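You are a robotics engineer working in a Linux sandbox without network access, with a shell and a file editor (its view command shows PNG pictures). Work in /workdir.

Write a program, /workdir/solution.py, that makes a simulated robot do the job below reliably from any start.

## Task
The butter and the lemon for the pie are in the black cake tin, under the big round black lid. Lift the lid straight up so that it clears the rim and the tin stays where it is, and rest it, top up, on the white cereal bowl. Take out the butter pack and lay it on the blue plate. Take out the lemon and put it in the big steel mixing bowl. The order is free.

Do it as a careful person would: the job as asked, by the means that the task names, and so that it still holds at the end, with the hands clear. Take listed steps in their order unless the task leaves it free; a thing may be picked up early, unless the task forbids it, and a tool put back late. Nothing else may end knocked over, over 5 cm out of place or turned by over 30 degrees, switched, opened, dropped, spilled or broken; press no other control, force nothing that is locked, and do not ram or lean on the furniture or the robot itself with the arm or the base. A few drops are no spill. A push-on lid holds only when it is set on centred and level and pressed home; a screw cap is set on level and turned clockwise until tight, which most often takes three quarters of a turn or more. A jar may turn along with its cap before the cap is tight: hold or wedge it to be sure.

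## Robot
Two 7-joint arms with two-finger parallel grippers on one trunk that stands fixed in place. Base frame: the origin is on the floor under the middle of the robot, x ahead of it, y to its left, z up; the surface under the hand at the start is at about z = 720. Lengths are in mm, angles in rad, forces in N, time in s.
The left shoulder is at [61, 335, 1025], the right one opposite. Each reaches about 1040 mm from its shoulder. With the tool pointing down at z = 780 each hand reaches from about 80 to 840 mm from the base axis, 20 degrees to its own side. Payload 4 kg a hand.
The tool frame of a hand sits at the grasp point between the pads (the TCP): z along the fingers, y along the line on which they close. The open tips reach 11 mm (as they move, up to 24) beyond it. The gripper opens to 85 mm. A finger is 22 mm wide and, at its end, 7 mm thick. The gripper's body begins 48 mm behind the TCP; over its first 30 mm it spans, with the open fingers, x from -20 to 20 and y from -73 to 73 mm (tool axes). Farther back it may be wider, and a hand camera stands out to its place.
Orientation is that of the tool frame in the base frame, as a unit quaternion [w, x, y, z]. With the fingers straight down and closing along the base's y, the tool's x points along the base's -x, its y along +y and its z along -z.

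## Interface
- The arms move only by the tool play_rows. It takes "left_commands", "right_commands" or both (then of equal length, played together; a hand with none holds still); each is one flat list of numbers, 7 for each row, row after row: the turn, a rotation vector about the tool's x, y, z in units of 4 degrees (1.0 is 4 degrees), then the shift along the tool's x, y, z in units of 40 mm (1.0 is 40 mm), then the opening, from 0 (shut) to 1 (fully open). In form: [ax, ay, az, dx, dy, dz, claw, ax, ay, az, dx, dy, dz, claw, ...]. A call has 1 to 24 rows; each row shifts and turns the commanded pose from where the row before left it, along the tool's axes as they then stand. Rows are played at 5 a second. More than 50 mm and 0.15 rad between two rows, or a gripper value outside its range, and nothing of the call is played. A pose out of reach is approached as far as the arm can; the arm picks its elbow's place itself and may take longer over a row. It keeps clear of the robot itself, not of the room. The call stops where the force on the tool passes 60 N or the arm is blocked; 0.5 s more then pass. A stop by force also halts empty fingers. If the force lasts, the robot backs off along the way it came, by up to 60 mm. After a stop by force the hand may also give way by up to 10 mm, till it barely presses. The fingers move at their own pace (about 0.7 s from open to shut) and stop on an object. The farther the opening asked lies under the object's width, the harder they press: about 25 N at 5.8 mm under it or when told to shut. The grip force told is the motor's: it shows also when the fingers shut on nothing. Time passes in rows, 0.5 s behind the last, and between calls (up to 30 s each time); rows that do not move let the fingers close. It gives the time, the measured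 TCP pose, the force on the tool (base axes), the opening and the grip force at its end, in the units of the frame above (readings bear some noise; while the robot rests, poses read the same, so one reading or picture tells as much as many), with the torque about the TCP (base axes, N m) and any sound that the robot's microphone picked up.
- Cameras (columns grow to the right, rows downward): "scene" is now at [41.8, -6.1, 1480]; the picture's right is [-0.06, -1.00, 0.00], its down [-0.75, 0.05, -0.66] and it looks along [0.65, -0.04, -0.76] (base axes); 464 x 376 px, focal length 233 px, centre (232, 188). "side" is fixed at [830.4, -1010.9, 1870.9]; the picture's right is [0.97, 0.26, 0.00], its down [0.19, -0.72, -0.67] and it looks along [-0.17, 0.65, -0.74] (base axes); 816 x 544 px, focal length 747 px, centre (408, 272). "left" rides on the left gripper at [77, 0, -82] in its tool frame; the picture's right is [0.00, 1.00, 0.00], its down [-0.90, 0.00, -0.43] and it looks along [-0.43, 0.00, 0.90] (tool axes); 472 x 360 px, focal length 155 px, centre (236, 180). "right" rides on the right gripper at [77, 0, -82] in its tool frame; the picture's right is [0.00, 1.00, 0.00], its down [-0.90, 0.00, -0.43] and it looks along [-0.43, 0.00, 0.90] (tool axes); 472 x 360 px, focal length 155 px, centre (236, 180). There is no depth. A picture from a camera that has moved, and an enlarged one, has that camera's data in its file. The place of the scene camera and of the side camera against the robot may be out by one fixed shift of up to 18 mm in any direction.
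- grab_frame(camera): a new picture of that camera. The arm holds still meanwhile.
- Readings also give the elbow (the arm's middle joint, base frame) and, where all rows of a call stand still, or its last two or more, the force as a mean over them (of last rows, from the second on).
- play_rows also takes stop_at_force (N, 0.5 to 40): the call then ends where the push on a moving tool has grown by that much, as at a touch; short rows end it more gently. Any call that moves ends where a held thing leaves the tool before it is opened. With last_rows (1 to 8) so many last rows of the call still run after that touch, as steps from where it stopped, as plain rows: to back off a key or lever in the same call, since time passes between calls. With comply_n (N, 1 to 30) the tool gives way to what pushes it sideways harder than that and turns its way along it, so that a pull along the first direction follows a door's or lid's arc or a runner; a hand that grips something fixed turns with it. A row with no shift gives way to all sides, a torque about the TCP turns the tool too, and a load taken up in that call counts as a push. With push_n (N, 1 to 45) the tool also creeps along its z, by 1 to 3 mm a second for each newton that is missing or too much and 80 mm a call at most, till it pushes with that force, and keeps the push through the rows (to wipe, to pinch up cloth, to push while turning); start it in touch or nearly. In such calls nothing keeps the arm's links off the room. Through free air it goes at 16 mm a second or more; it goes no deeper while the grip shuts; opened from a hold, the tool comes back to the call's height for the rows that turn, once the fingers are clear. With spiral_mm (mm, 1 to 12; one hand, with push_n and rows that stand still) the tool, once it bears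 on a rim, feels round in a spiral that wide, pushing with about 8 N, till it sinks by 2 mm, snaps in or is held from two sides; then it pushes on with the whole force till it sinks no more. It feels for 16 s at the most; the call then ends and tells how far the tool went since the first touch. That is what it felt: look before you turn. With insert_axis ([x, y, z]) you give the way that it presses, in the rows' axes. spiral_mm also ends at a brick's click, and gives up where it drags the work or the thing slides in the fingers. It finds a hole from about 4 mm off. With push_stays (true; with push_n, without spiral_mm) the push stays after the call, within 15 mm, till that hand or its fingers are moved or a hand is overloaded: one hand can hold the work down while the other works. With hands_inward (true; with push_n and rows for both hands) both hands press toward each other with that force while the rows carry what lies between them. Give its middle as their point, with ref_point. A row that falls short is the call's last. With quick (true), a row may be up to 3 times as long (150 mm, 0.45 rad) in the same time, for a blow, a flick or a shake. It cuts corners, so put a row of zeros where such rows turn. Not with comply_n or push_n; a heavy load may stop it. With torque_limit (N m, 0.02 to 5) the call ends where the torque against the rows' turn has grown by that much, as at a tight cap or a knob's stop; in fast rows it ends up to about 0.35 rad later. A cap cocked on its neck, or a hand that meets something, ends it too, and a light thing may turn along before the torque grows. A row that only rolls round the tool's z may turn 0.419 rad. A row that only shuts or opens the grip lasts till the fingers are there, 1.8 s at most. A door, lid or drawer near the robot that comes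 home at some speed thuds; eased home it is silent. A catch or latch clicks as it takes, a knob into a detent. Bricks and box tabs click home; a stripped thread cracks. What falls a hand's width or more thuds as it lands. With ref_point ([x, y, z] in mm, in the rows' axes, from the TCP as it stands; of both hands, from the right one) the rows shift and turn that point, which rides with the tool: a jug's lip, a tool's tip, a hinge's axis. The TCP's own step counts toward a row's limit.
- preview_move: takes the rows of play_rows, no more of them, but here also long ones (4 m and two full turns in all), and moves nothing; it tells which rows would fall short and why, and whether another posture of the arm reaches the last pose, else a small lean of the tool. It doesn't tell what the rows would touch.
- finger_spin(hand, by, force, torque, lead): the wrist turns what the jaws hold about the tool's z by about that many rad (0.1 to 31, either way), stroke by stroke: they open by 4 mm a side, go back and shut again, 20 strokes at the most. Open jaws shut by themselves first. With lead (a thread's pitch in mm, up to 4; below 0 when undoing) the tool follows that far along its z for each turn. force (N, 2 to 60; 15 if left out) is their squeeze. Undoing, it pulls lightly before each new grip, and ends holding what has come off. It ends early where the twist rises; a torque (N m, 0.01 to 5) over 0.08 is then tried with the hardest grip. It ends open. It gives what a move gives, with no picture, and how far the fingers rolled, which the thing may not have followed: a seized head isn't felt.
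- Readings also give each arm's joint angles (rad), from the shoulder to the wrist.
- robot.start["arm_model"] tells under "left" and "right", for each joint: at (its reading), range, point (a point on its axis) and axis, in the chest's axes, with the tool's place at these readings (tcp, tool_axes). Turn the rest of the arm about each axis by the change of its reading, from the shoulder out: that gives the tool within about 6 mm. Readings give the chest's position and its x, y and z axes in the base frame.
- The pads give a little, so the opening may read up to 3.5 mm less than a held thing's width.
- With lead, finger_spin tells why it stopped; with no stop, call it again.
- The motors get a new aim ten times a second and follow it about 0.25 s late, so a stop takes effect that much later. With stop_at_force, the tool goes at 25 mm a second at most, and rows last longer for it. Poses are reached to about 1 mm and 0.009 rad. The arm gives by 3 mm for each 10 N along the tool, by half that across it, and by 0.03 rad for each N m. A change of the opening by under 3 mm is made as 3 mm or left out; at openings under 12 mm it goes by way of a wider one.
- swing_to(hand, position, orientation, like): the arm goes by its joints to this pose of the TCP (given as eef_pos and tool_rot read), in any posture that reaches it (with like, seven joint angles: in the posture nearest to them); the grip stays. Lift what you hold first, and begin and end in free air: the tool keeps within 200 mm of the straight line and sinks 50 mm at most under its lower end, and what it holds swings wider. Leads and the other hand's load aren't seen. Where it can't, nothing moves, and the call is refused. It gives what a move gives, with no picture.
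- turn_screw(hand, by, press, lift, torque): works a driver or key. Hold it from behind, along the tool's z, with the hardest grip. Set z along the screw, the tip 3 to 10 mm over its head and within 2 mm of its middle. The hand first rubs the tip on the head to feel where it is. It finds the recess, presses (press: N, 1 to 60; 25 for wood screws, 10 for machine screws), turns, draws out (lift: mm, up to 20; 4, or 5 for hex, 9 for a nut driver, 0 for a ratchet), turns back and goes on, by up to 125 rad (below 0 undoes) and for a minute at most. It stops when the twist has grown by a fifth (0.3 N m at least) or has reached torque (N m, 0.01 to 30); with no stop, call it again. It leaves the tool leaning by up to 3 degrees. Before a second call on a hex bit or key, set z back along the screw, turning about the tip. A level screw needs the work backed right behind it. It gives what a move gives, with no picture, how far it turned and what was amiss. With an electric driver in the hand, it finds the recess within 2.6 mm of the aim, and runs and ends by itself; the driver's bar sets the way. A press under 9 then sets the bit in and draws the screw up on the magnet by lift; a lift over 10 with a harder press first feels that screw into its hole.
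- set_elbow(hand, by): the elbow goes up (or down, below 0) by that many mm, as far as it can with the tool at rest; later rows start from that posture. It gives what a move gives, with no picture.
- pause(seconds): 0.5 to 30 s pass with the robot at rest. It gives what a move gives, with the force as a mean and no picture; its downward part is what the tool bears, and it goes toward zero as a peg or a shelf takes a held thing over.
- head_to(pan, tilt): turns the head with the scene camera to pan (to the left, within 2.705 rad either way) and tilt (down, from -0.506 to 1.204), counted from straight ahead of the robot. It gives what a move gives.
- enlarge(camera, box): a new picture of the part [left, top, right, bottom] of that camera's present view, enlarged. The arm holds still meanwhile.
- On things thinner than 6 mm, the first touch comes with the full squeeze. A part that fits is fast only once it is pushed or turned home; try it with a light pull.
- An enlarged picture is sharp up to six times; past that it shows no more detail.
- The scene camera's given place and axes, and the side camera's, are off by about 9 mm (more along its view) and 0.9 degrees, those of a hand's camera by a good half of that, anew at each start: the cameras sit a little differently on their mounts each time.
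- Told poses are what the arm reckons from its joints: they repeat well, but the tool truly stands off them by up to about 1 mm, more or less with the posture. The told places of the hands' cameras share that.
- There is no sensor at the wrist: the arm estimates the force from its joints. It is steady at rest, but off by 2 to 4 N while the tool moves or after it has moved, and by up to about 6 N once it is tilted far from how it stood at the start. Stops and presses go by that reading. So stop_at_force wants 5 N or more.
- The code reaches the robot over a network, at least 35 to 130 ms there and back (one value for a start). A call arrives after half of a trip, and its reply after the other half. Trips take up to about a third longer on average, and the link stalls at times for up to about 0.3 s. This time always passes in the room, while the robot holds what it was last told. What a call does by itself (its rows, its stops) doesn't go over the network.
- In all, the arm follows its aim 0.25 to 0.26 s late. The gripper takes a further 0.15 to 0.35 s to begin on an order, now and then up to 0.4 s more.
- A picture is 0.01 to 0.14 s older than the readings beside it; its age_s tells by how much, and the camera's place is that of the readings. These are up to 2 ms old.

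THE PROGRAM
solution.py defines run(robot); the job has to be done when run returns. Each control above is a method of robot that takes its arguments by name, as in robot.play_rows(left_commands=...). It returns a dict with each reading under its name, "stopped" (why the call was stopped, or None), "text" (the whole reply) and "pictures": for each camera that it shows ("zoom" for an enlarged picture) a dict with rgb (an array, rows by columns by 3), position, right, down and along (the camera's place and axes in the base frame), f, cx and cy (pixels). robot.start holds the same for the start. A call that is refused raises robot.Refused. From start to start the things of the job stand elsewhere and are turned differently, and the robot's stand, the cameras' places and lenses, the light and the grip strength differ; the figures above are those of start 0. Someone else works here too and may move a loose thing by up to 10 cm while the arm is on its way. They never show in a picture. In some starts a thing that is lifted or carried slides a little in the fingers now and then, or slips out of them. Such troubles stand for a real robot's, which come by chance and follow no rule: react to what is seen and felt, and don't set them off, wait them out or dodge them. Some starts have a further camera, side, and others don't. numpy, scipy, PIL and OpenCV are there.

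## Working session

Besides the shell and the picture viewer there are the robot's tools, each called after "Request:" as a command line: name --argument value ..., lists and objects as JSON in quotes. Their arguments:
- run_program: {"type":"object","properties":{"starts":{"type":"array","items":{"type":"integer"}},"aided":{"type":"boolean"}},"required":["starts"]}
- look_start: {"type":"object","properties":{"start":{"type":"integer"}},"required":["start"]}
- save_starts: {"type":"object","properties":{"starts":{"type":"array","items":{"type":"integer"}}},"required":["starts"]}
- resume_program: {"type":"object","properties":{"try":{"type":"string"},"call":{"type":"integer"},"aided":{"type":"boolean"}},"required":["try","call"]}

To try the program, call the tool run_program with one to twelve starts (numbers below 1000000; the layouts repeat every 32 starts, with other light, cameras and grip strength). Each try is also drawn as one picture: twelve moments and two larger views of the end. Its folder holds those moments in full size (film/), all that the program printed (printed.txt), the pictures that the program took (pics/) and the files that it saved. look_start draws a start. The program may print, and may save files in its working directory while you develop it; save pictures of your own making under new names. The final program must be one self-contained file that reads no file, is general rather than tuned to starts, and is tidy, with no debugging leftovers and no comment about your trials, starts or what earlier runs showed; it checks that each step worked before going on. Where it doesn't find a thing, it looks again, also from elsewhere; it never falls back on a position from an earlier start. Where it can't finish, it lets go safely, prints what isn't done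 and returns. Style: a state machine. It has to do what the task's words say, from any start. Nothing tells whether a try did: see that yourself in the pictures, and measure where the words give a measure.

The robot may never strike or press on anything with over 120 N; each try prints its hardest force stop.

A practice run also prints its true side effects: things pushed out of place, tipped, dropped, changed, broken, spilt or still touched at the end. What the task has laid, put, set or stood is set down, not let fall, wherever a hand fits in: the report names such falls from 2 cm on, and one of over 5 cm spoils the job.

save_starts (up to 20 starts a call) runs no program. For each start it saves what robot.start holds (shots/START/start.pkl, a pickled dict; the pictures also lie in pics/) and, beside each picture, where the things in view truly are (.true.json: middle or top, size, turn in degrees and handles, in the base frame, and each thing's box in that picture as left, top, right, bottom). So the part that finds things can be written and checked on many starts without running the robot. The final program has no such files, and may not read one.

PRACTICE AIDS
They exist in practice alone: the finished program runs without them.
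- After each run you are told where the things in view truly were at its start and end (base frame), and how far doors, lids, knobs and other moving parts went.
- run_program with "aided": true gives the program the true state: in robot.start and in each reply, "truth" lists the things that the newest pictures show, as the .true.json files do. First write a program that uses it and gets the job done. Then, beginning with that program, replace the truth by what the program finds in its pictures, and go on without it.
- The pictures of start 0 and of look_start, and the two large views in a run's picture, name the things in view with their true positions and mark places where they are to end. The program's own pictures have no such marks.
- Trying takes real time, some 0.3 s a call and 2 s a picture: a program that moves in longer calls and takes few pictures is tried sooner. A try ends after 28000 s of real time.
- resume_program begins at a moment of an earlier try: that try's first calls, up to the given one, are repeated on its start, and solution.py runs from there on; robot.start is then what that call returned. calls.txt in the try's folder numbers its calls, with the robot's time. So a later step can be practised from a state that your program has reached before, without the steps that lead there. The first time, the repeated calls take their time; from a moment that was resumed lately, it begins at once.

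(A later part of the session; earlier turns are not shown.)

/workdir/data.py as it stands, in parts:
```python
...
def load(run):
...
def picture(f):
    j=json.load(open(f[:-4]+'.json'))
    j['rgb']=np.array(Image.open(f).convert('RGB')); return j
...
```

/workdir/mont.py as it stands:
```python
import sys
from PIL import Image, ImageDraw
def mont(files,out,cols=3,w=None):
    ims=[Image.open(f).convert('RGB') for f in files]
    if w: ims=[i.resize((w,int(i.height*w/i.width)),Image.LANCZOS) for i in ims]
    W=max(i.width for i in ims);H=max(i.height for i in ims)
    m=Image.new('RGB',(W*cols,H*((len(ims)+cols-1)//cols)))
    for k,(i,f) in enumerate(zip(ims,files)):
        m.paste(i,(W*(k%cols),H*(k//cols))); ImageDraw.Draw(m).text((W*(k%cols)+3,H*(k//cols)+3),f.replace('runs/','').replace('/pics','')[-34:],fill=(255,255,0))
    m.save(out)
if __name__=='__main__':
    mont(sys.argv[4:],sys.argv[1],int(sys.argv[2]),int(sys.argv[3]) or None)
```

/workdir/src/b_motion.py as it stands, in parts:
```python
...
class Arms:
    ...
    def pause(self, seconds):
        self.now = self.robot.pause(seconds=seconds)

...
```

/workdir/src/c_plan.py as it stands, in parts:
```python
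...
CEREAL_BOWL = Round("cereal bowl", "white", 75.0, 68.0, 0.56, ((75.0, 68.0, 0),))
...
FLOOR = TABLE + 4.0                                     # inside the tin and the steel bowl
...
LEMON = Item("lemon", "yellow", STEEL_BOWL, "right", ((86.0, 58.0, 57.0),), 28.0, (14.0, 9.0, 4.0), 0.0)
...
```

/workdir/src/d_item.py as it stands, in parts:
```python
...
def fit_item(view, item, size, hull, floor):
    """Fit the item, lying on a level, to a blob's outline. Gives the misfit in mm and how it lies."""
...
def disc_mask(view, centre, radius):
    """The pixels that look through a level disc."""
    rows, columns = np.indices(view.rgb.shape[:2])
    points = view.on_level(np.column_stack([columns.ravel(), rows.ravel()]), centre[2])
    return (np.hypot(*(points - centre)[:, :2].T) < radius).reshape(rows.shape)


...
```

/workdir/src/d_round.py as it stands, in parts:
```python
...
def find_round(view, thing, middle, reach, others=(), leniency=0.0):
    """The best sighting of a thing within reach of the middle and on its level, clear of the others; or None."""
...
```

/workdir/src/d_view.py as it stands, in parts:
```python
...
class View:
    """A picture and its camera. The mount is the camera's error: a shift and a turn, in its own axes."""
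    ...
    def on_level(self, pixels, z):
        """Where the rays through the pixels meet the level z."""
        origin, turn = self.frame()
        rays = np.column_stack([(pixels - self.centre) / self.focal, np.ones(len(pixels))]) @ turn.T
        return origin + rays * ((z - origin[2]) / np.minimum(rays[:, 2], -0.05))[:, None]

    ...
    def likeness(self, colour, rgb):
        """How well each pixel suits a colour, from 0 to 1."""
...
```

```bash
cd /workdir; python3 -c "
import pickle,glob,numpy as np
np.set_printoptions(suppress=True)
n=0
for f in sorted(glob.glob('shots/*/start.pkl'), key=lambda f:int(f.split('/')[1])):
    d=pickle.load(open(f,'rb'))
    p=d['pictures']['scene']
    k=int(f.split('/')[1])
    if k<32: continue
    n+=1
    if 'head pan, tilt' not in d or len(d['pictures'])!=4 or p['rgb'].shape!=(376,464,3) or d['pictures']['left']['f']!=155 or abs(d['chest position'][2]-1025)>2:
        print(k, k%32,'head' if 'head pan, tilt' in d else 'NOHEAD', np.round(p['position']), np.round(p['along'],2), p['f'], p['rgb'].shape, list(d['pictures']), d['chest position'], d['pictures']['left']['f'])
print(n)
"; cat data.py; sed -n 1,60p t_fix.py; cat src_all.py
```

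```text
74 10 NOHEAD [1195. -836. 1820.] [-0.37  0.58 -0.72] 497.1 (376, 464, 3) ['scene', 'right', 'left', 'side'] [0.0, 0.0, 1024.9] 155.0
84
import json,glob,os,numpy as np
from PIL import Image
def load(run):
    log=json.load(open(run+'/log.json'))
    files=[f for f in sorted(glob.glob(run+'/pics/*.png')) if not os.path.basename(f).startswith('000_')]
    if len(files)==len(log)+1: log.append(dict(log[-1],camera="zoom"))
    out=[]
    for f,l in zip(files,log):
        assert l['camera'] in f,(f,l['camera'])
        out.append(dict(l,file=f,truth={t['name']:t for t in (l['truth'] or [])}))
    return out
def picture(f):
    j=json.load(open(f[:-4]+'.json'))
    j['rgb']=np.array(Image.open(f).convert('RGB')); return j
RUNS=[r for r in sorted(glob.glob('runs/02[23]_*'))+['runs/012_start0'] if r!='runs/022_start13']
exec(open('src_all.py').read())
import pickle,sys,re
LAY={}
def layout(k):
    t={}
    for f in glob.glob('shots/%d/pics/*.true.json'%(k%32)):
        for x in json.load(open(f))['things']: t[x['name']]=x
    return {th:np.array([*t[n]['centre'][:2],TABLE]) for th,n in TN.items() if n in t and th is not LID}|{TIN:np.array([*t['pail lid']['centre'][:2],TABLE])}
if __name__=='__main__':
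  res={}
  for run in sorted(glob.glob('runs/03[126]_*')):
    if run.endswith('56'): continue
    k=int(run.split('start')[1]); P=layout(k)
    mounts=pickle.load(open(run+'/mounts.pkl','rb'))
    fs=sorted(glob.glob(run+'/pics/*_left.png')+glob.glob(run+'/pics/*_right.png'))
    for f in fs:
        if int(os.path.basename(f)[:3])<95: continue
        cam=f[:-4].split('_')[-1]; v=View(cam,picture(f),mounts[cam])
        for th in (TIN,STEEL_BOWL if cam=='right' else PLATE):
            if distance(v.told_origin,P[th])>330: continue
            s=find_round(v,th,P[th]+[7,-9,0],130,[(o,a) for o,a in P.items() if o is not th])
            res.setdefault(th.name,[]).append((round(distance(s.at,P[th]),1),round(float(s.score),2),f[5:].replace('/pics','')) if s else None)
  for n,r in res.items():
    ok=sorted(x for x in r if x); print(n,len(r),'found',len(ok),'median',ok[len(ok)//2][0],'least score',min(x[1] for x in ok)); print('   ',ok[-7:])
import glob
exec(''.join(open('src/'+f).read() for f in ('a_head.py','b_motion.py','c_plan.py','d_view.py','d_round.py','d_item.py') if glob.glob('src/'+f)))
from data import *
TN={LID:'pail lid',TIN:'cake tin',CEREAL_BOWL:'cereal bowl',PLATE:'side plate',STEEL_BOWL:'steel mixing bowl'}
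def true_at(d,x,thing):
    name=TN[thing]; i=d.index(x)
    t=[y['truth'][name] for y in d[i::-1]+d[i:] if name in y['truth']][0]
    return np.array([*t['centre'][:2],t['foot_top_z'][0]],float)
def cam(x): return 'scene' if x['camera']=='zoom' else x['camera']
```

```bash
cd /workdir; python3 mont.py v/m.png 2 700 runs/037_start107/pics/101_right.png runs/037_start107/pics/104_right.png $(ls runs/037_start95/pics/*_right.png | sed -n 6p) $(ls runs/037_start79/pics/*_right.png | sed -n 6p); grep -n "cereal" runs/037_start95/dev.txt | head; grep -n -A14 "^take_item" runs/037_start79/dev.txt | cut -c1-200
```

```text
9:   find scene cereal bowl ([573.5, -90.0, 720.0], -17.5, 0.93)
23:   find right cereal bowl None
31:   find scene cereal bowl ([573.2, -90.3, 720.0], -19.1, 0.94)
43:   find right cereal bowl None
51:   find scene cereal bowl ([573.6, -90.1, 720.0], -17.1, 0.93)
63:   find right cereal bowl None
71:   find scene cereal bowl ([573.1, -90.3, 720.0], -19.0, 0.93)
85:   find right cereal bowl None
93:   find scene cereal bowl ([573.3, -89.7, 720.0], -18.9, 0.93)
105:   find right cereal bowl None
122:take_item t=259
123-   find right cake tin ([499.3, 104.6, 720.0], 0.0, 0.6)
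124-   item right lemon ([494.7, 48.3, 752.5], 92, (86.0, 58.0, 57.0))
125-   follow True {'stop_at_force': 12} [('right', [494.5, 51.5, 756.7], [-0.1, 0.3, -0.7], [0.8, 0.6, -1.1], 80.2, 0.1)] None
126-   follow True {} [('right', [494.4, 52.0, 758.0], [-0.1, 0.5, 1.3], [-1.2, 0.0, 1.0], 50.3, 37.3)] None
127-put_item t=272
128-   find right steel bowl None
129-   find scene steel bowl None
130-   find right steel bowl ([764.1, -200.1, 720.0], 0.0, 0.48)
131-   follow True {} [('right', [762.4, -199.7, 919.6], [-0.7, 0.6, -0.4], [2.0, 1.0, -2.4], 50.0, 36.1)] None
132-   follow True {'stop_at_force': 8} [('right', [763.5, -200.7, 815.0], [0.4, -0.4, -0.0], [0.9, -0.2, -2.7], 50.0, 36.5)] None
133-   find right steel bowl None
134-   find scene steel bowl ([768.2, -200.7, 720.0], 5.6, 0.75)
135-   follow True {'stop_at_force': 8} [('right', [762.7, -200.6, 784.7], [-0.4, -0.3, -0.3], [1.8, 0.2, -0.2], 50.0, 37.0)] None
136-   follow True {'stop_at_force': 6} [('right', [764.0, -200.3, 765.5], [0.9, 0.0, 3.5], [-0.7, 2.1, 3.9], 50.3, 36.6)] None
--
146:take_item t=318
147-   find left cake tin ([500.9, 101.3, 720.0], 0.0, 0.68)
148-   item left butter ([500.4, 142.0, 744.0], 0, (100.0, 62.0, 40.0))
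149-   follow True {} [('left', [500.2, 141.7, 872.5], [-0.2, -0.3, 0.1], [-0.8, -0.1, 0.7], 76.5, 0.1)] None
150-   follow True {'stop_at_force': 12} [('left', [499.6, 141.9, 772.2], [-0.8, -0.1, -0.5], [-0.3, -0.1, 0.7], 76.5, 0.1)] None
151-   follow True {} [('left', [499.5, 141.4, 772.4], [-0.1, -0.5, 0.2], [-0.6, 0.0, 0.9], 60.5, 8.7)] None
152-shift_item t=330
153-   follow True {} [('left', [500.9, 142.8, 777.7], [0.5, 0.8, -1.0], [0.3, -0.5, -1.4], 60.5, 8.6)] None
154-   follow True {'stop_at_force': 12} [('left', [500.3, 101.0, 779.5], [-0.6, -0.3, 0.8], [-1.1, -0.8, -3.0], 60.5, 8.7)] None
155-   follow True {'stop_at_force': 6} [('left', [501.1, 100.6, 772.2], [0.2, -0.7, 2.5], [-0.7, 0.1, 2.2], 60.5, 9.2)] None
156-   follow True {} [('left', [500.9, 100.7, 772.3], [-0.2, 0.1, 0.1], [-0.2, -0.1, -0.4], 83.3, 0.1)] None
157-   find left cake tin ([501.0, 101.1, 720.0], 0.0, 0.71)
158-   item left butter ([501.3, 102.7, 744.0], -1, (100.0, 62.0, 40.0))
159:take_item t=339
160-   find left cake tin ([500.9, 101.2, 720.0], 0.0, 0.66)
161-   item left butter ([500.6, 103.0, 744.0], 0, (100.0, 62.0, 40.0))
162-   follow True {} [('left', [497.6, 103.7, 851.1], [-0.3, 0.7, -0.6], [-2.0, 0.1, -2.2], 83.3, 0.1)] None
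163-   follow True {'stop_at_force': 12} [('left', [498.3, 102.9, 751.6], [0.4, -0.1, 0.3], [-0.2, -0.9, 0.4], 83.3, 0.1)] None
164-   follow True {} [('left', [498.0, 102.5, 751.5], [-0.3, -0.4, -0.1], [-0.8, -1.2, 0.3], 58.8, 0.1)] None
165-   follow True {} [('left', [498.2, 102.5, 751.7], [0.0, 0.0, 0.0], [-0.7, -0.6, -0.2], 66.3, 0.0)] None
166-   follow True {} [('left', [498.2, 102.4, 751.7], [0.0, -0.1, 0.0], [-0.9, -0.7, -0.2], 57.1, 0.0)] None
167-   follow True {} [('left', [498.2, 102.5, 751.7], [0.0, 0.0, 0.0], [-0.9, -0.7, -0.1], 64.3, 0.1)] None
168-   follow True {} [('left', [498.2, 102.5, 751.7], [0.0, 0.0, 0.0], [-1.0, -0.5, -0.1], 56.8, 2.3)] None
169-   follow True {} [('left', [498.2, 102.5, 751.7], [0.0, 0.0, 0.0], [-0.8, -0.7, -0.3], 62.9, 0.0)] None
170-   follow True {} [('left', [498.1, 102.5, 751.9], [-0.1, 0.0, 0.2], [-1.1, -0.6, -0.2], 55.8, 9.1)] None
171-put_item t=364
172-   find left plate ([755.3, 209.0, 720.0], 0.0, 0.93)
173-   find left plate ([754.8, 210.5, 720.0], 0.0, 0.56)
```

View /workdir/v/m.png

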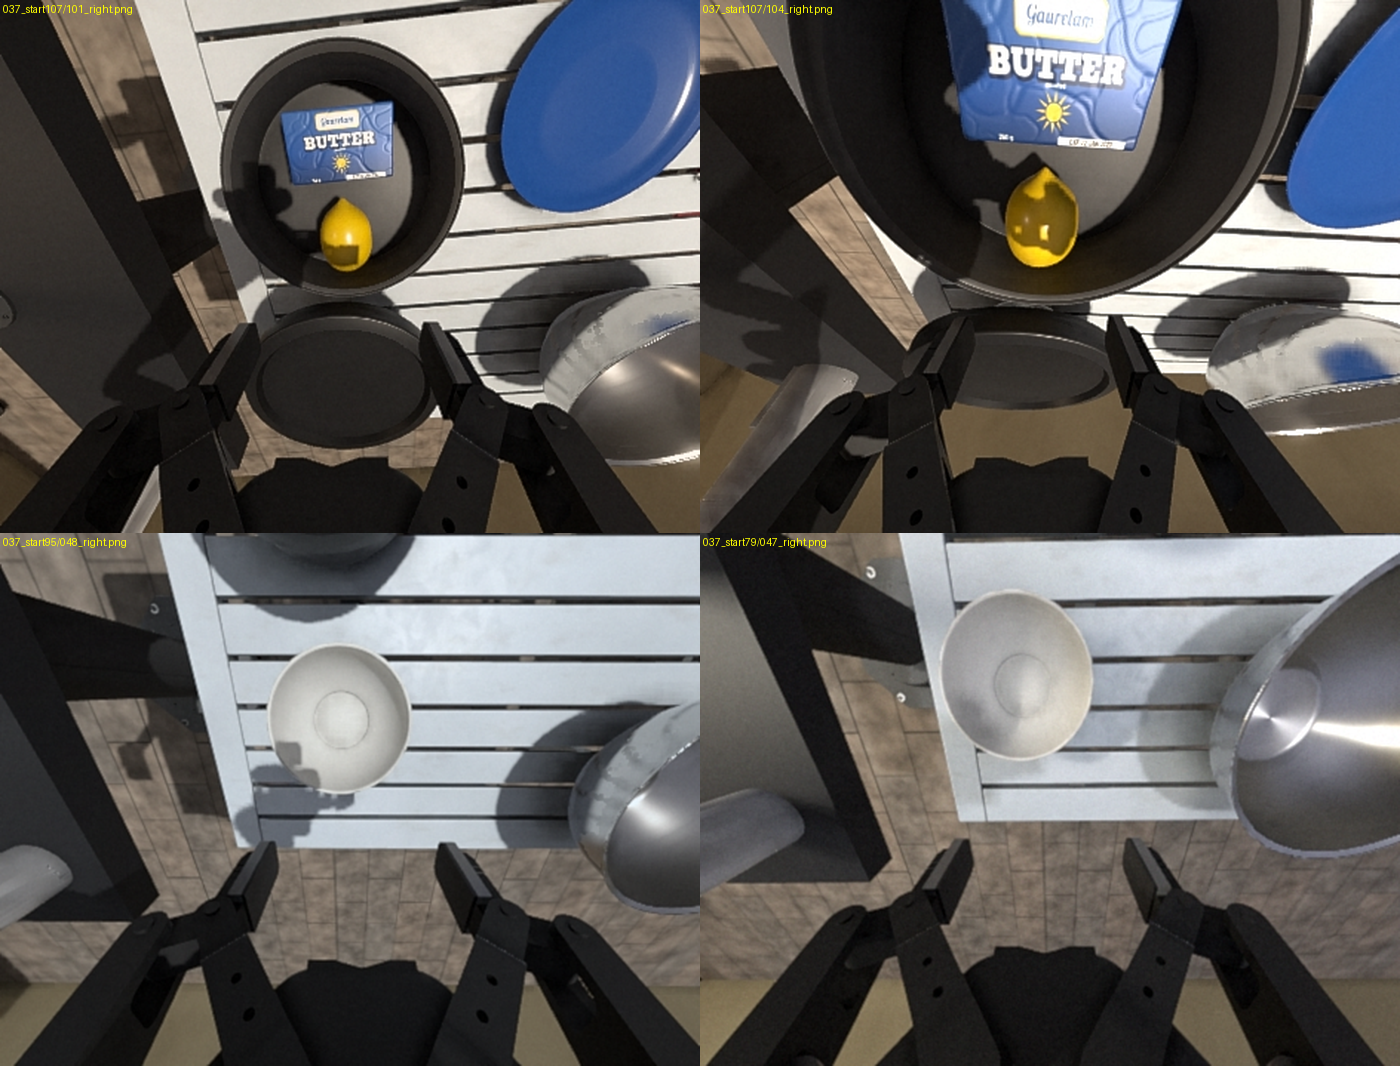

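```bash
cd /workdir; cat > t_a.py <<'E'
exec(open('src_all.py').read())
import pickle
m=pickle.load(open('runs/037_start107/mounts.pkl','rb'))
v=View('right',picture('runs/037_start107/pics/104_right.png'),m['right'])
like=v.likeness('yellow',cv2.GaussianBlur(v.rgb,(0,0),0.8))
print(v.rgb[150,225], v.rgb[140,230], v.rgb[170,225], v.white)
Image.fromarray(np.uint8(like*255)).save('v/a.png')
allowed=disc_mask(v,np.array([450.4,99.5,795]),105)
mask=allowed&(like>0.5)
mask = ndimage.binary_opening(mask, np.ones((2, 2)))
blobs,count=ndimage.label(ndimage.distance_transform_edt(~mask)<=1)
for b in range(1,count+1):
    pixels = np.argwhere(mask & (blobs == b))[:, ::-1].astype(np.float32)
    hull = cv2.convexHull(pixels)[:, 0]
    print(len(pixels), cv2.contourArea(v.on_level(hull, FLOOR + 25)[:, :2].astype(np.float32)), len(pixels)>30 and fit_item(v,LEMON,LEMON.sizes[0],hull,FLOOR))
for f,at in (('runs/037_start95/pics/048_right.png',[573.5,-90,720]),('runs/037_start79/pics/047_right.png',None)):
    v=View('right',picture(f),np.zeros(6))
    if at is None:
        import re
        at=eval(re.search(r'cereal bowl \((\[.*?\])',open('runs/037_start79/dev.txt').read()).group(1))
    at=np.array(at,float)
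    _f=fit_round
    def fr(*a):
        s=_f(*a); print(a[2],a[3],s.at,s.lift,s.score, 10+0.06*np.linalg.norm(s.at-v.told_origin)); return s
    globals()['fit_round']=fr
    find_round(v,CEREAL_BOWL,at,130)
    globals()['fit_round']=_f
    print()
E
python3 t_a.py; sed -n 172,190p runs/037_start79/dev.txt | cut -c1-200
```

```text
[123.  90.  18.] [120.  90.  21.] [255. 219.  25.] 225.66667
2752 5881.710316942223 (np.float64(6.268588581576194), Lying(item=Item(name='lemon', colour='yellow', goal=Round(name='steel bowl', colour='steel', radius=130.0, height=125.0, least_score=0.42, edges=((129.5, 125.0, 0), (124.0, 120.0, 0))), hand='right', sizes=((86.0, 58.0, 57.0),), corner_radius=28.0, holds=(14.0, 9.0, 4.0), lean=0.0), centre=array([446.95564035,  45.60692601, 752.5       ]), yaw=np.float64(1.5550138735189627), size=(86.0, 58.0, 57.0)))
[ 533.5 -107.5  720. ] 0.9481142021987222 [ 538.04173514 -106.11658804  720.        ] 3.1115919634219154 0.45786145329475403 28.756341434254647
[ 543.5 -105.   720. ] 0.9682732962525733 [ 544.13436095 -105.80757592  720.        ] -2.709687368662685 0.4240007698535919 28.71646055596734
[533.5 -97.5 720. ] 0.9634429568971684 [535.29524311 -96.27459481 720.        ] -4.072556065397862 0.3892587721347809 28.711705164253857
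[536.  -87.5 720. ] 0.9763684793331338 [536.7944468  -90.00873778 720.        ] 0.0677537638459853 0.468644917011261 28.669909843947206

[ 440.9 -162.4  720. ] 0.9972153699267947 [ 442.91181163 -164.34226733  720.        ] -4.790018331280635 0.49162882566452026 28.424122683878863
[ 440.9 -172.4  720. ] 0.9972006197582527 [ 443.56682676 -173.82156579  720.        ] 4.473971391756436 0.38129252195358276 28.419729329628094
[ 440.9 -187.4  720. ] 0.9951937666543659 [ 440.7202829  -188.14719822  720.        ] -3.064476313340151 0.4205319583415985 28.472486926969953
[ 440.9 -197.4  720. ] 0.9928457816829565 [ 440.25410456 -194.87395341  720.        ] -4.500423842558803 0.37226608395576477 28.505181386740595

   find left plate ([755.3, 209.0, 720.0], 0.0, 0.93)
   find left plate ([754.8, 210.5, 720.0], 0.0, 0.56)
   follow True {'stop_at_force': 8} [('left', [753.1, 209.7, 802.7], [-0.5, -0.2, -0.6], [-0.5, 0.6, -3.3], 55.8, 9.5)] None
   find left plate ([755.1, 210.0, 720.0], 0.0, 0.56)
   follow True {'stop_at_force': 8} [('left', [753.1, 209.8, 773.4], [-0.5, -0.1, 0.1], [-0.8, -0.9, -3.4], 55.8, 9.0)] None
   follow False {'stop_at_force': 6} [('left', [753.8, 209.3, 758.7], [0.2, -0.6, 8.4], [-0.8, -0.8, -2.2], 55.8, 8.6)] stopped in row 10 (left hand): the force on the tool changed by as much as was a
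   follow True {} [('left', [752.9, 209.4, 758.8], [-0.9, 0.1, 0.1], [0.2, -0.5, -1.1], 77.5, 0.1)] None
leave_item t=385
   shows left butter True
feasible t=388
   -> feasible True
survey t=395
   find scene lid ([443.9, -157.9, 795.0], -3.0, 0.85)
   find scene plate ([756.6, 209.5, 720.0], 2.8, 0.86)
   find scene steel bowl ([768.5, -200.7, 720.0], 4.3, 0.81)
   find scene cake tin ([495.1, 100.6, 720.0], -29.7, 0.86)
   shows scene lemon True
   shows scene butter True
```

```bash
cd /workdir; for r in runs/03[1-7]_*; do echo "== $r"; grep -E "follow .* \[\('left'[^(]*\)\] " $r/dev.txt | grep -E "\], [0-9.]+, [0-9.]+\)\]" | python3 -c "
import sys,re
out=[]
for l in sys.stdin:
    m=re.search(r\"\[\('left', \[(.*?)\], \[.*?\], \[(.*?)\], ([0-9.]+), ([0-9.]+)\)\]\",l)
    z=m.group(1).split(', ')[2]
    if float(m.group(3))<70: out.append('%s:%s/%s'%(z,m.group(3),m.group(4)))
print(' '.join(out))
"; done
```

```text
== runs/031_start48
773.1:61.2/10.4 777.4:61.2/10.9 779.2:61.2/10.0 773.2:61.2/10.3 752.1:61.2/8.7 803.4:61.2/8.9 773.2:61.2/8.3 754.1:61.2/8.2
== runs/032_start35
772.8:61.2/6.1 777.7:60.8/5.2 779.9:60.8/5.7 772.8:60.8/5.4 751.9:61.2/6.4 774.0:60.8/6.0 754.2:60.8/5.4
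== runs/032_start43
773.6:61.2/5.3 776.8:61.2/4.9 780.3:61.2/5.0 773.4:61.2/4.9 751.3:61.2/5.3 802.4:61.2/5.2 773.4:61.2/4.9 753.0:61.2/5.0
== runs/032_start52
772.7:60.5/16.6 778.2:60.8/8.9 779.5:60.8/9.4 772.9:60.8/9.6 751.6:60.8/10.2 803.6:60.8/8.9 773.7:60.8/9.4 754.1:60.8/9.5
== runs/032_start56

== runs/033_start56

== runs/034_start35

== runs/035_start11

== runs/035_start15

== runs/035_start3

== runs/036_start67
773.1:61.2/4.8 778.0:61.2/4.9 779.5:61.2/4.5 772.9:61.2/4.3 752.1:61.2/5.7 803.6:61.2/5.2 773.5:61.2/5.6 754.2:61.2/5.1
== runs/036_start73
772.7:61.0/4.3 777.5:61.0/3.8 779.3:61.0/4.3 772.8:61.0/4.7 751.6:61.0/5.6 916.3:58.8/0.2 751.2:61.0/5.4 803.1:60.7/5.0 772.6:60.7/4.7 758.3:60.7/4.9
== runs/036_start75
772.7:60.7/9.0 777.1:60.7/8.9 782.6:58.8/0.5
== runs/036_start88
772.7:61.2/5.7 778.1:60.9/5.4 779.3:60.9/5.3 772.6:60.9/5.4 751.9:61.2/7.4 802.3:60.9/6.6 773.5:60.9/6.7 766.3:60.9/6.8
== runs/037_start107
773.8:60.8/8.9 919.9:60.8/8.8 824.4:60.8/8.4 794.8:60.8/8.9 775.8:60.8/8.5
== runs/037_start66
772.7:61.2/6.5 778.0:61.2/6.1 779.7:61.2/6.6 772.9:61.2/5.9 752.0:60.8/7.7 803.4:60.8/7.7 773.7:60.8/7.1 754.2:60.8/7.6
== runs/037_start74

== runs/037_start79
772.4:60.5/8.7 777.7:60.5/8.6 779.5:60.5/8.7 772.2:60.5/9.2 751.5:58.8/0.1 751.7:66.3/0.0 751.7:57.1/0.0 751.7:64.3/0.1 751.7:56.8/2.3 751.7:62.9/0.0 751.9:55.8/9.1 802.7:55.8/9.5 773.4:55.8/9.0 758.7:55.8/8.6
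== runs/037_start90
772.9:60.8/9.7 777.4:60.4/9.2 779.6:60.4/8.6 773.0:60.4/9.3 751.5:60.4/10.2 803.1:60.4/9.5 772.7:60.4/9.7 753.6:60.4/9.9
== runs/037_start95
grep: runs/033_start56/dev.txt: No such file or directory
grep: runs/034_start35/dev.txt: No such file or directory
grep: runs/035_start11/dev.txt: No such file or directory
grep: runs/035_start15/dev.txt: No such file or directory
grep: runs/035_start3/dev.txt: No such file or directory
```

View /workdir/v/a.png

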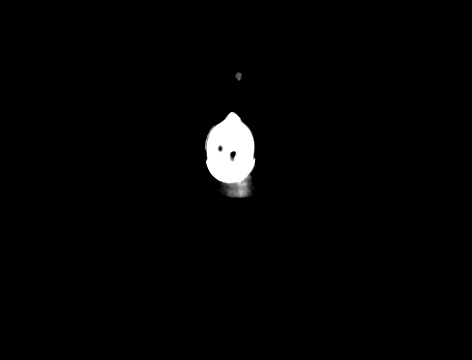

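```bash
cd /workdir; ls runs/037_start79/pics/*_left.png | tail -9; ls runs/037_start79 runs/037_start79/film; python3 mont.py v/m.png 3 600 $(ls runs/037_start79/pics/*_left.png | tail -8)
```

```text
runs/037_start79/pics/171_left.png
runs/037_start79/pics/218_left.png
runs/037_start79/pics/221_left.png
runs/037_start79/pics/233_left.png
runs/037_start79/pics/236_left.png
runs/037_start79/pics/253_left.png
runs/037_start79/pics/257_left.png
runs/037_start79/pics/260_left.png
runs/037_start79/pics/266_left.png
runs/037_start79:
calls.txt
dev.txt
film
film.png
mounts.pkl
pics
printed.txt
solution.py

runs/037_start79/film:
00_0s.png
01_19s.png
02_39s.png
03_67s.png
04_95s.png
05_113s.png
06_150s.png
07_178s.png
08_226s.png
09_284s.png
10_334s.png
11_397s.png
```

View /workdir/v/m.png

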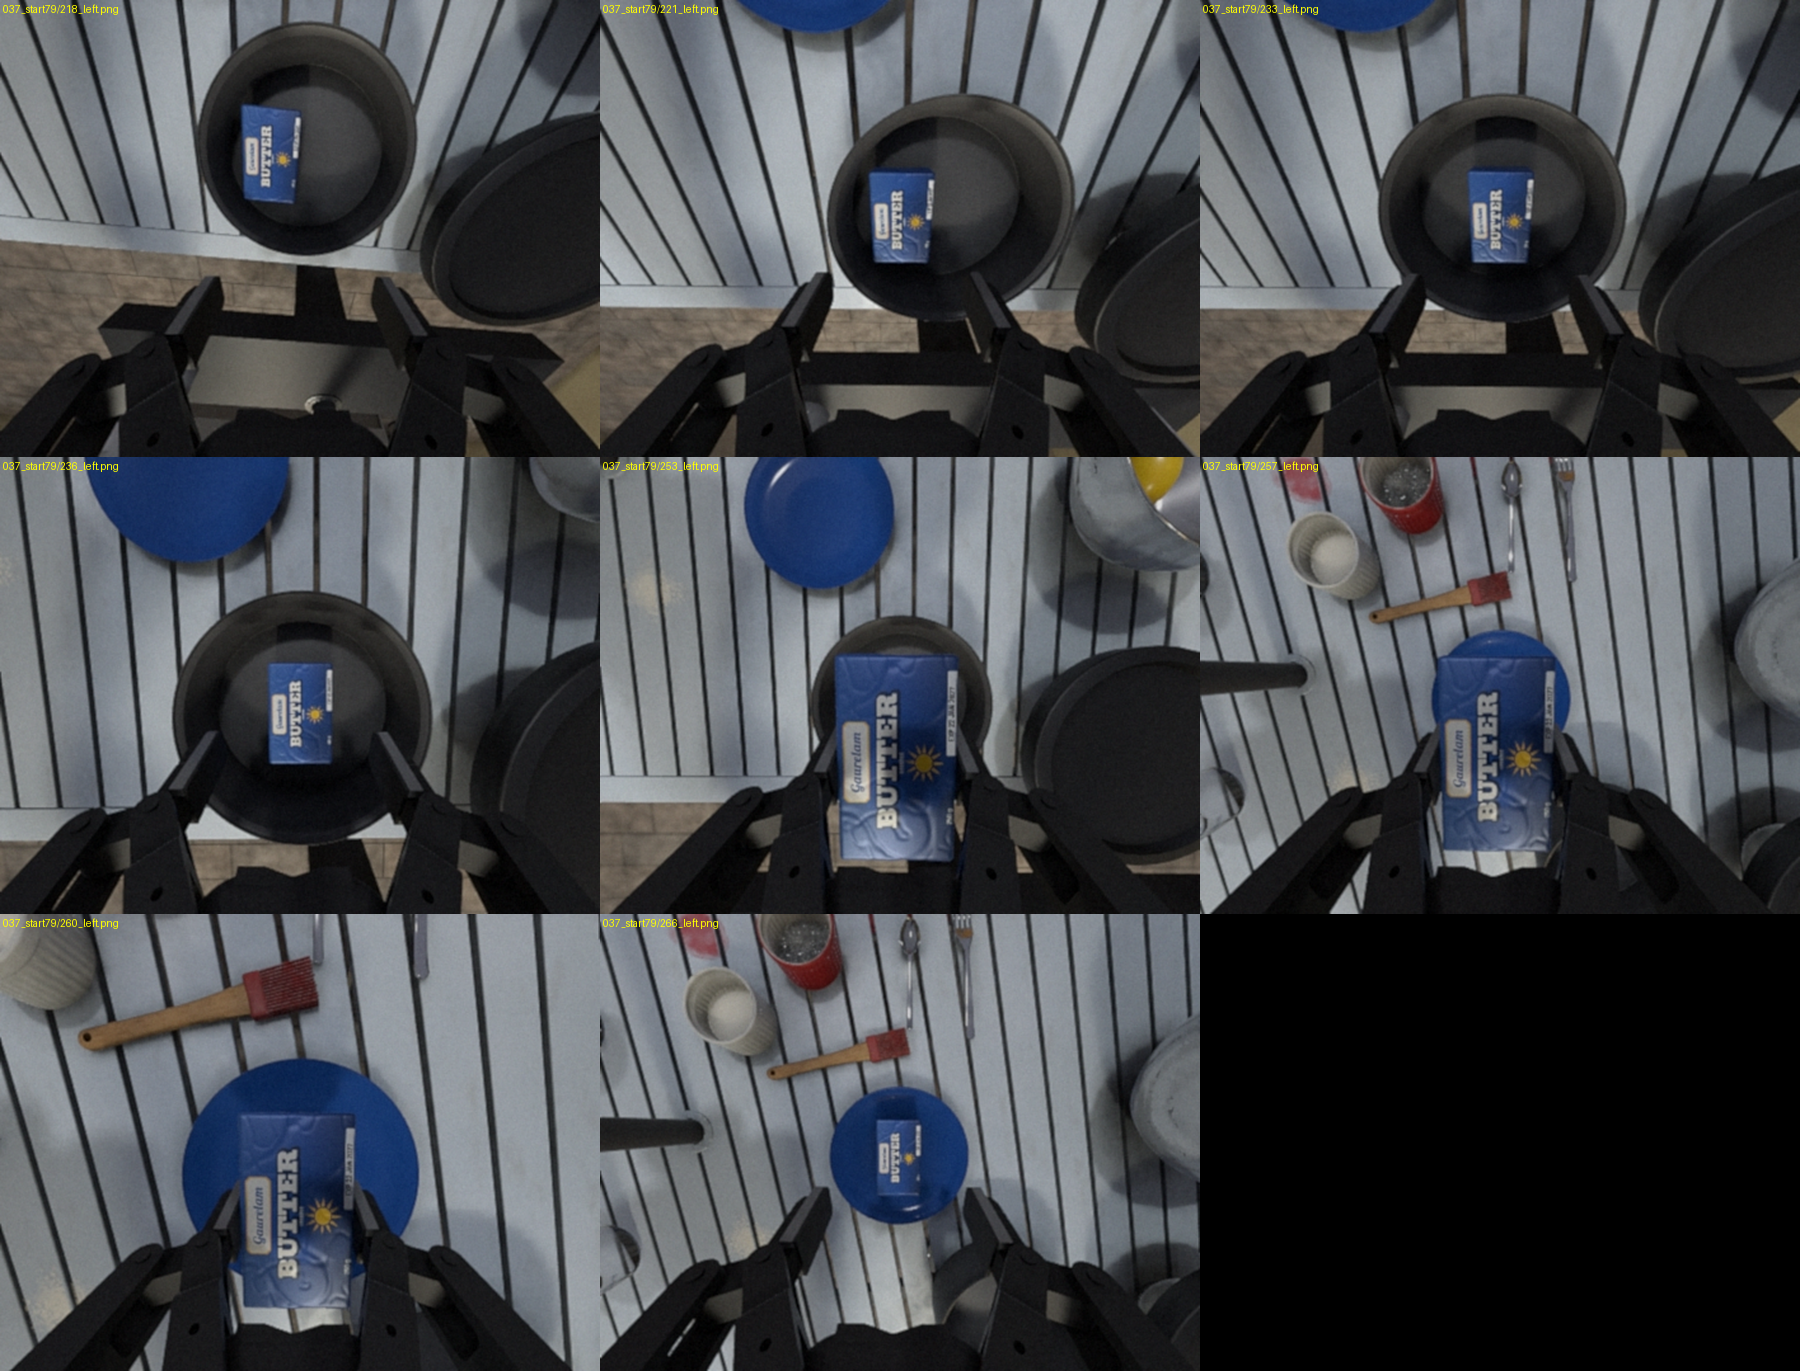

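```bash
cd /workdir; grep -n "" runs/037_start79/calls.txt | awk '$2>310' | head -70 | cut -d: -f2- | tr '\n' ';'; cp solution.py v/sol_backup.py; cat > solution.py <<'E'
def run(robot):
    r = robot.start
    print(r["left_finger_gap"], r["left_finger_force"], r["left_eef_pos"])
    print(r["text"])
E
```

```text
180 310.2 s play_rows;181 313.4 s play_rows;182 316.6 s play_rows;183 317.8 s pause;184 317.9 s grab_frame;185 319.4 s play_rows;186 320.5 s pause;187 320.7 s grab_frame;188 321.8 s play_rows;189 326.4 s play_rows;190 327.9 s play_rows;191 329.5 s pause;192 330.3 s play_rows;193 332.7 s play_rows;194 334.3 s play_rows;195 335.9 s play_rows;196 338.0 s play_rows;197 339.1 s pause;198 339.2 s grab_frame;199 340.9 s play_rows;200 342.0 s pause;201 342.1 s grab_frame;202 343.2 s play_rows;203 347.9 s play_rows;204 350.0 s play_rows;205 351.6 s pause;206 352.8 s play_rows;207 354.1 s play_rows;208 355.7 s pause;209 356.9 s play_rows;210 357.9 s play_rows;211 359.6 s pause;212 360.8 s play_rows;213 362.4 s play_rows;214 364.1 s pause;215 366.3 s play_rows;216 367.4 s pause;217 367.5 s grab_frame;218 370.5 s play_rows;219 371.6 s pause;220 371.8 s grab_frame;221 377.4 s play_rows;222 378.5 s pause;223 378.6 s grab_frame;224 380.6 s play_rows;225 383.3 s play_rows;226 384.7 s play_rows;227 386.9 s play_rows;228 388.0 s pause;229 388.1 s grab_frame;230 388.3 s preview_move;231 391.9 s play_rows;232 395.1 s play_rows;233 395.2 s enlarge;234 397.1 s enlarge;235 397.2 s enlarge;
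```

Request:
resume_program --try "037_start79" --call 203

```text
start 79: the program ran to its end; ended at 348 s after 0 calls; force stops 0; side effects: none; picture: runs/044_start79/film.png
truly, at the start (base frame, mm): pail lid middle [500.0, 100.0, 811.0], turned -90.0 degrees; cereal bowl middle [447.0, -161.0, 754.0], turned -117.0 degrees; side plate middle [754.0, 209.0, 730.0], turned 4.0 degrees; steel mixing bowl middle [765.0, -200.0, 782.0], turned -109.0 degrees; cake tin middle [500.0, 100.0, 757.0], turned -90.0 degrees
truly, at the end (base frame, mm): pail lid middle [448.0, -160.0, 804.0], turned -90.0 degrees; cereal bowl middle [447.0, -161.0, 754.0], turned -117.0 degrees; butter pack middle [502.0, 101.0, 744.0], turned 0.0 degrees; side plate middle [754.0, 209.0, 730.0], turned 4.0 degrees; lemon middle [783.0, -198.0, 752.0]; steel mixing bowl middle [765.0, -200.0, 782.0], turned -109.0 degrees; cake tin middle [500.0, 100.0, 757.0], turned -90.0 degrees; pastry brush middle [910.0, 270.0, 726.0], turned -87.0 degrees
83.3 0.0 [498.4, 103.0, 751.7]
time_s: 347.9
left_eef_pos: [498.4, 103.0, 751.7]
left_tool_rot: [-0.001, 0.985, -0.002, 0.175]
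left_ft_force: [-0.2, -0.9, 0.4]
left_ft_torque: [0.16, -0.11, 0.12]
left_finger_gap: 83.3
left_finger_force: 0.0
left_joint angles: [0.77, 0.752, 0.248, 2.023, 0.319, 0.098, -0.922]
left_elbow: [271.0, 133.0, 1330.9]
right_eef_pos: [349.7, -418.1, 1058.3]
right_tool_rot: [0.002, 0.425, 0.905, 0.003]
right_ft_force: [1.6, 0.7, -0.7]
right_ft_torque: [-0.16, 0.17, 0.08]
right_finger_gap: 85.3
right_finger_force: 0.1
right_joint angles: [-0.55, -0.002, -0.244, 1.822, -0.005, 1.314, 2.571]
right_elbow: [55.1, -334.0, 1446.1]
left joints allow a turn about the tool's z of: [4.887, -3.665]
chest position: [0.1, -0.0, 1024.9]
chest axes: [[1.0, 0.0, 0.0], [0.0, 1.0, 0.0], [0.0, 0.0, 1.0]]
head pan, tilt: [-0.002, 0.949]
```

```bash
cd /workdir; cat > solution.py <<'E'
def run(robot):
    def go(*gaps):
        rows=[]
        for g in gaps: rows+=[0,0,0,0,0,0,g/85]
        r=robot.play_rows(left_commands=rows)
        print(gaps, r["time_s"], r["left_finger_gap"], r["left_finger_force"], r["stopped"], [l for l in r["text"].split("\n") if "sound" in l or "heard" in l])
    go(59)
    r=robot.pause(seconds=1); print(r["left_finger_gap"], r["left_finger_force"])
E
```

```text
(no output)
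```

Request:
resume_program --try "037_start79" --call 203

```text
start 79: the program ran to its end; ended at 352 s after 2 calls; force stops 0; side effects: butter broken; picture: runs/045_start79/film.png
truly, at the start (base frame, mm): pail lid middle [500.0, 100.0, 811.0], turned -90.0 degrees; cereal bowl middle [447.0, -161.0, 754.0], turned -117.0 degrees; side plate middle [754.0, 209.0, 730.0], turned 4.0 degrees; steel mixing bowl middle [765.0, -200.0, 782.0], turned -109.0 degrees; cake tin middle [500.0, 100.0, 757.0], turned -90.0 degrees
truly, at the end (base frame, mm): pail lid middle [448.0, -160.0, 804.0], turned -90.0 degrees; butter pack middle [502.0, 103.0, 744.0], turned 0.0 degrees; side plate middle [754.0, 209.0, 730.0], turned 4.0 degrees; lemon middle [783.0, -198.0, 752.0]; steel mixing bowl middle [765.0, -200.0, 782.0], turned -109.0 degrees; cake tin middle [500.0, 100.0, 757.0], turned -90.0 degrees; pastry brush middle [910.0, 270.0, 726.0], turned -87.0 degrees
(59,) 350.0 58.8 0.4 None []
59.2 0.1
```

```bash
cd /workdir; cat > solution.py <<'E'
def run(robot):
    def go(*gaps):
        out=[]
        for g in gaps:
            r=robot.play_rows(left_commands=[0,0,0,0,0,0,g/85])
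            out.append("%.1f: %.1f/%.1f"%(g, r["left_finger_gap"], r["left_finger_force"]))
        r=robot.pause(seconds=1)
        print(" | ".join(out), "rest", r["left_finger_gap"], r["left_finger_force"])
    for end in (62,61,60.5,60,59.5,59,59,58.5,58,57.5,57,56.5,56):
        go(end+9.3,end+6.2,end+3.1,end)
    go(66)
E
```

```text
(no output)
```

Request:
resume_program --try "037_start79" --call 203

```text
start 79: the program ran to its end; ended at 440 s after 67 calls; force stops 0; side effects: butter broken; picture: runs/046_start79/film.png
truly, at the start (base frame, mm): pail lid middle [500.0, 100.0, 811.0], turned -90.0 degrees; cereal bowl middle [447.0, -161.0, 754.0], turned -117.0 degrees; side plate middle [754.0, 209.0, 730.0], turned 4.0 degrees; steel mixing bowl middle [765.0, -200.0, 782.0], turned -109.0 degrees; cake tin middle [500.0, 100.0, 757.0], turned -90.0 degrees
truly, at the end (base frame, mm): pail lid middle [448.0, -160.0, 804.0], turned -90.0 degrees; butter pack middle [503.0, 103.0, 744.0], turned 0.0 degrees; side plate middle [754.0, 209.0, 730.0], turned 4.0 degrees; lemon middle [783.0, -198.0, 752.0]; steel mixing bowl middle [765.0, -200.0, 782.0], turned -109.0 degrees; cake tin middle [500.0, 100.0, 757.0], turned -90.0 degrees; pastry brush middle [910.0, 270.0, 726.0], turned -87.0 degrees
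71.3: 71.1/0.1 | 68.2: 68.3/0.1 | 65.1: 65.3/0.1 | 62.0: 62.6/0.8 rest 62.6 0.2
70.3: 70.4/0.0 | 67.2: 67.3/0.0 | 64.1: 64.3/0.1 | 61.0: 61.5/1.3 rest 61.5 1.3
69.8: 69.7/0.1 | 66.7: 66.6/0.0 | 63.6: 63.6/0.1 | 60.5: 61.2/2.5 rest 61.2 2.7
69.3: 69.4/0.1 | 66.2: 66.3/0.2 | 63.1: 63.2/0.0 | 60.0: 60.9/7.2 rest 60.9 7.0
68.8: 68.3/0.1 | 65.7: 65.6/0.0 | 62.6: 62.6/0.1 | 59.5: 60.9/5.2 rest 60.9 5.1
68.3: 68.7/0.0 | 65.2: 66.0/0.1 | 62.1: 62.9/0.0 | 59.0: 60.9/7.1 rest 60.9 7.2
68.3: 68.3/0.0 | 65.2: 65.6/0.1 | 62.1: 62.6/0.0 | 59.0: 60.5/8.7 rest 60.5 9.8
67.8: 68.3/0.0 | 64.7: 65.3/0.0 | 61.6: 62.6/0.0 | 58.5: 59.8/7.2 rest 60.5 9.6
67.3: 67.3/0.0 | 64.2: 64.3/0.0 | 61.1: 61.5/0.8 | 58.0: 60.5/10.4 rest 60.5 10.5
66.8: 66.6/0.0 | 63.7: 63.9/0.0 | 60.6: 61.5/1.7 | 57.5: 59.5/15.5 rest 59.8 13.5
66.3: 66.6/0.0 | 63.2: 63.6/0.1 | 60.1: 56.8/27.4 | 57.0: 57.5/2.4 rest 57.5 2.5
65.8: 66.3/0.1 | 62.7: 63.2/0.1 | 59.6: 59.2/0.0 | 56.5: 57.1/3.6 rest 57.1 3.2
65.3: 65.3/0.1 | 62.2: 61.9/0.0 | 59.1: 59.2/0.1 | 56.0: 52.4/24.4 rest 56.1 0.1
66.0: 66.0/0.1 rest 66.0 0.1
```

```bash
cd /workdir; cat > solution.py <<'E'
def run(robot):
    r=robot.preview_move(left_commands=[0,0,0,0,0,0.01,1]); print(r.keys())
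    poll=(lambda: robot.preview_move(left_commands=[0,0,0,0,0,0.01,1])) if "left_finger_gap" in r else (lambda: robot.grab_frame(camera="left"))
    sign=[1]
    def go(g):
        return robot.play_rows(left_commands=[0,0,0,0,0,0,g/85])
    def trace(g, n=10):
        sign[0]*=-1
        r=robot.play_rows(left_commands=[0,0,0,0.005*sign[0],0,0,g/85])
        t0=r["time_s"]; out=[]
        for k in range(n):
            out.append("%.2f:%.1f/%.1f"%(r["time_s"]-t0, r["left_finger_gap"], r["left_finger_force"]))
            r=poll()
        print(g, " ".join(out))
    for start,end in ((83,59),(83,59),(70,59),(64,59),(63,59)):
        go(75); go(start); trace(end)
E
```

```text
(no output)
```

Request:
resume_program --try "037_start79" --call 203

```text
start 79: the program crashed; ended at 352 s after 5 calls; force stops 0; side effects: butter is still touched; picture: runs/047_start79/film.png
truly, at the start (base frame, mm): pail lid middle [500.0, 100.0, 811.0], turned -90.0 degrees; cereal bowl middle [447.0, -161.0, 754.0], turned -117.0 degrees; side plate middle [754.0, 209.0, 730.0], turned 4.0 degrees; steel mixing bowl middle [765.0, -200.0, 782.0], turned -109.0 degrees; cake tin middle [500.0, 100.0, 757.0], turned -90.0 degrees
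truly, at the end (base frame, mm): pail lid middle [448.0, -160.0, 804.0], turned -90.0 degrees; butter pack middle [502.0, 103.0, 744.0], turned 0.0 degrees; side plate middle [754.0, 209.0, 730.0], turned 4.0 degrees; lemon middle [783.0, -198.0, 752.0]; steel mixing bowl middle [765.0, -200.0, 782.0], turned -109.0 degrees; cake tin middle [500.0, 100.0, 757.0], turned -90.0 degrees; pastry brush middle [910.0, 270.0, 726.0], turned -87.0 degrees
dict_keys(['stopped', 'text', 'every row is in reach', 'pictures'])
Traceback (most recent call last):
  File "solution.py", line 16, in run
    go(75); go(start); trace(end)
                       ~~~~~^^^^^
  File "solution.py", line 12, in trace
    out.append("%.2f:%.1f/%.1f"%(r["time_s"]-t0, r["left_finger_gap"], r["left_finger_force"]))
                                 ~^^^^^^^^^^
KeyError: 'time_s'
```

```bash
cd /workdir; cat > solution.py <<'E'
def run(robot):
    r=robot.grab_frame(camera="left"); print(list(r.keys()), r["text"])
    for k in range(3):
        r=robot.head_to(pan=0.0,tilt=0.95); print(r.get("time_s"))
    for k in range(3):
        try:
            r=robot.set_elbow(hand="right",by=0); print(r.get("time_s"))
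        except robot.Refused as e: print(e)
    for k in range(3):
        r=robot.pause(seconds=0.5); print(r.get("time_s"))
    for k in range(3):
        r=robot.play_rows(right_commands=[0,0,0,0.01,0,0,1]); print(r.get("time_s"))
E
```

```text
(no output)
```

Request:
resume_program --try "037_start79" --call 203

```text
start 79: the program ran to its end; ended at 360 s after 13 calls; force stops 0; side effects: none; picture: runs/048_start79/film.png
truly, at the start (base frame, mm): pail lid middle [500.0, 100.0, 811.0], turned -90.0 degrees; cereal bowl middle [447.0, -161.0, 754.0], turned -117.0 degrees; side plate middle [754.0, 209.0, 730.0], turned 4.0 degrees; steel mixing bowl middle [765.0, -200.0, 782.0], turned -109.0 degrees; cake tin middle [500.0, 100.0, 757.0], turned -90.0 degrees
truly, at the end (base frame, mm): pail lid middle [448.0, -160.0, 804.0], turned -90.0 degrees; butter pack middle [502.0, 101.0, 744.0], turned 0.0 degrees; side plate middle [754.0, 209.0, 730.0], turned 4.0 degrees; lemon middle [783.0, -198.0, 752.0]; steel mixing bowl middle [765.0, -200.0, 782.0], turned -109.0 degrees; cake tin middle [500.0, 100.0, 757.0], turned -90.0 degrees; pastry brush middle [910.0, 270.0, 726.0], turned -87.0 degrees
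['stopped', 'text', 'taken', 'pictures'] taken
349.2
350.3
351.4
352.4
353.3
354.2
355.3
356.5
357.6
358.4
359.2
360.1
```

```bash
cd /workdir; cat > solution.py <<'E'
def run(robot):
    sign=[1]
    def go(g):
        return robot.play_rows(left_commands=[0,0,0,0,0,0,g/85])
    def quick(g):
        sign[0]*=-1
        return robot.play_rows(left_commands=[0,0,0,0.005*sign[0],0,0,g/85])
    f=lambda r:"%.1f/%.1f"%(r["left_finger_gap"], r["left_finger_force"])
    width=62.0
    for k in range(60):
        above=(2,5,15)[k%3]
        go(width+above)
        a=quick(width-3); b=quick(width-3); c=quick(width-3)
        print(width, above, f(a), f(b), f(c))
        if c["left_finger_force"]<1.5: width-=4.2; print("BREAK")
        if width<35: break
E
```

```text
(no output)
```

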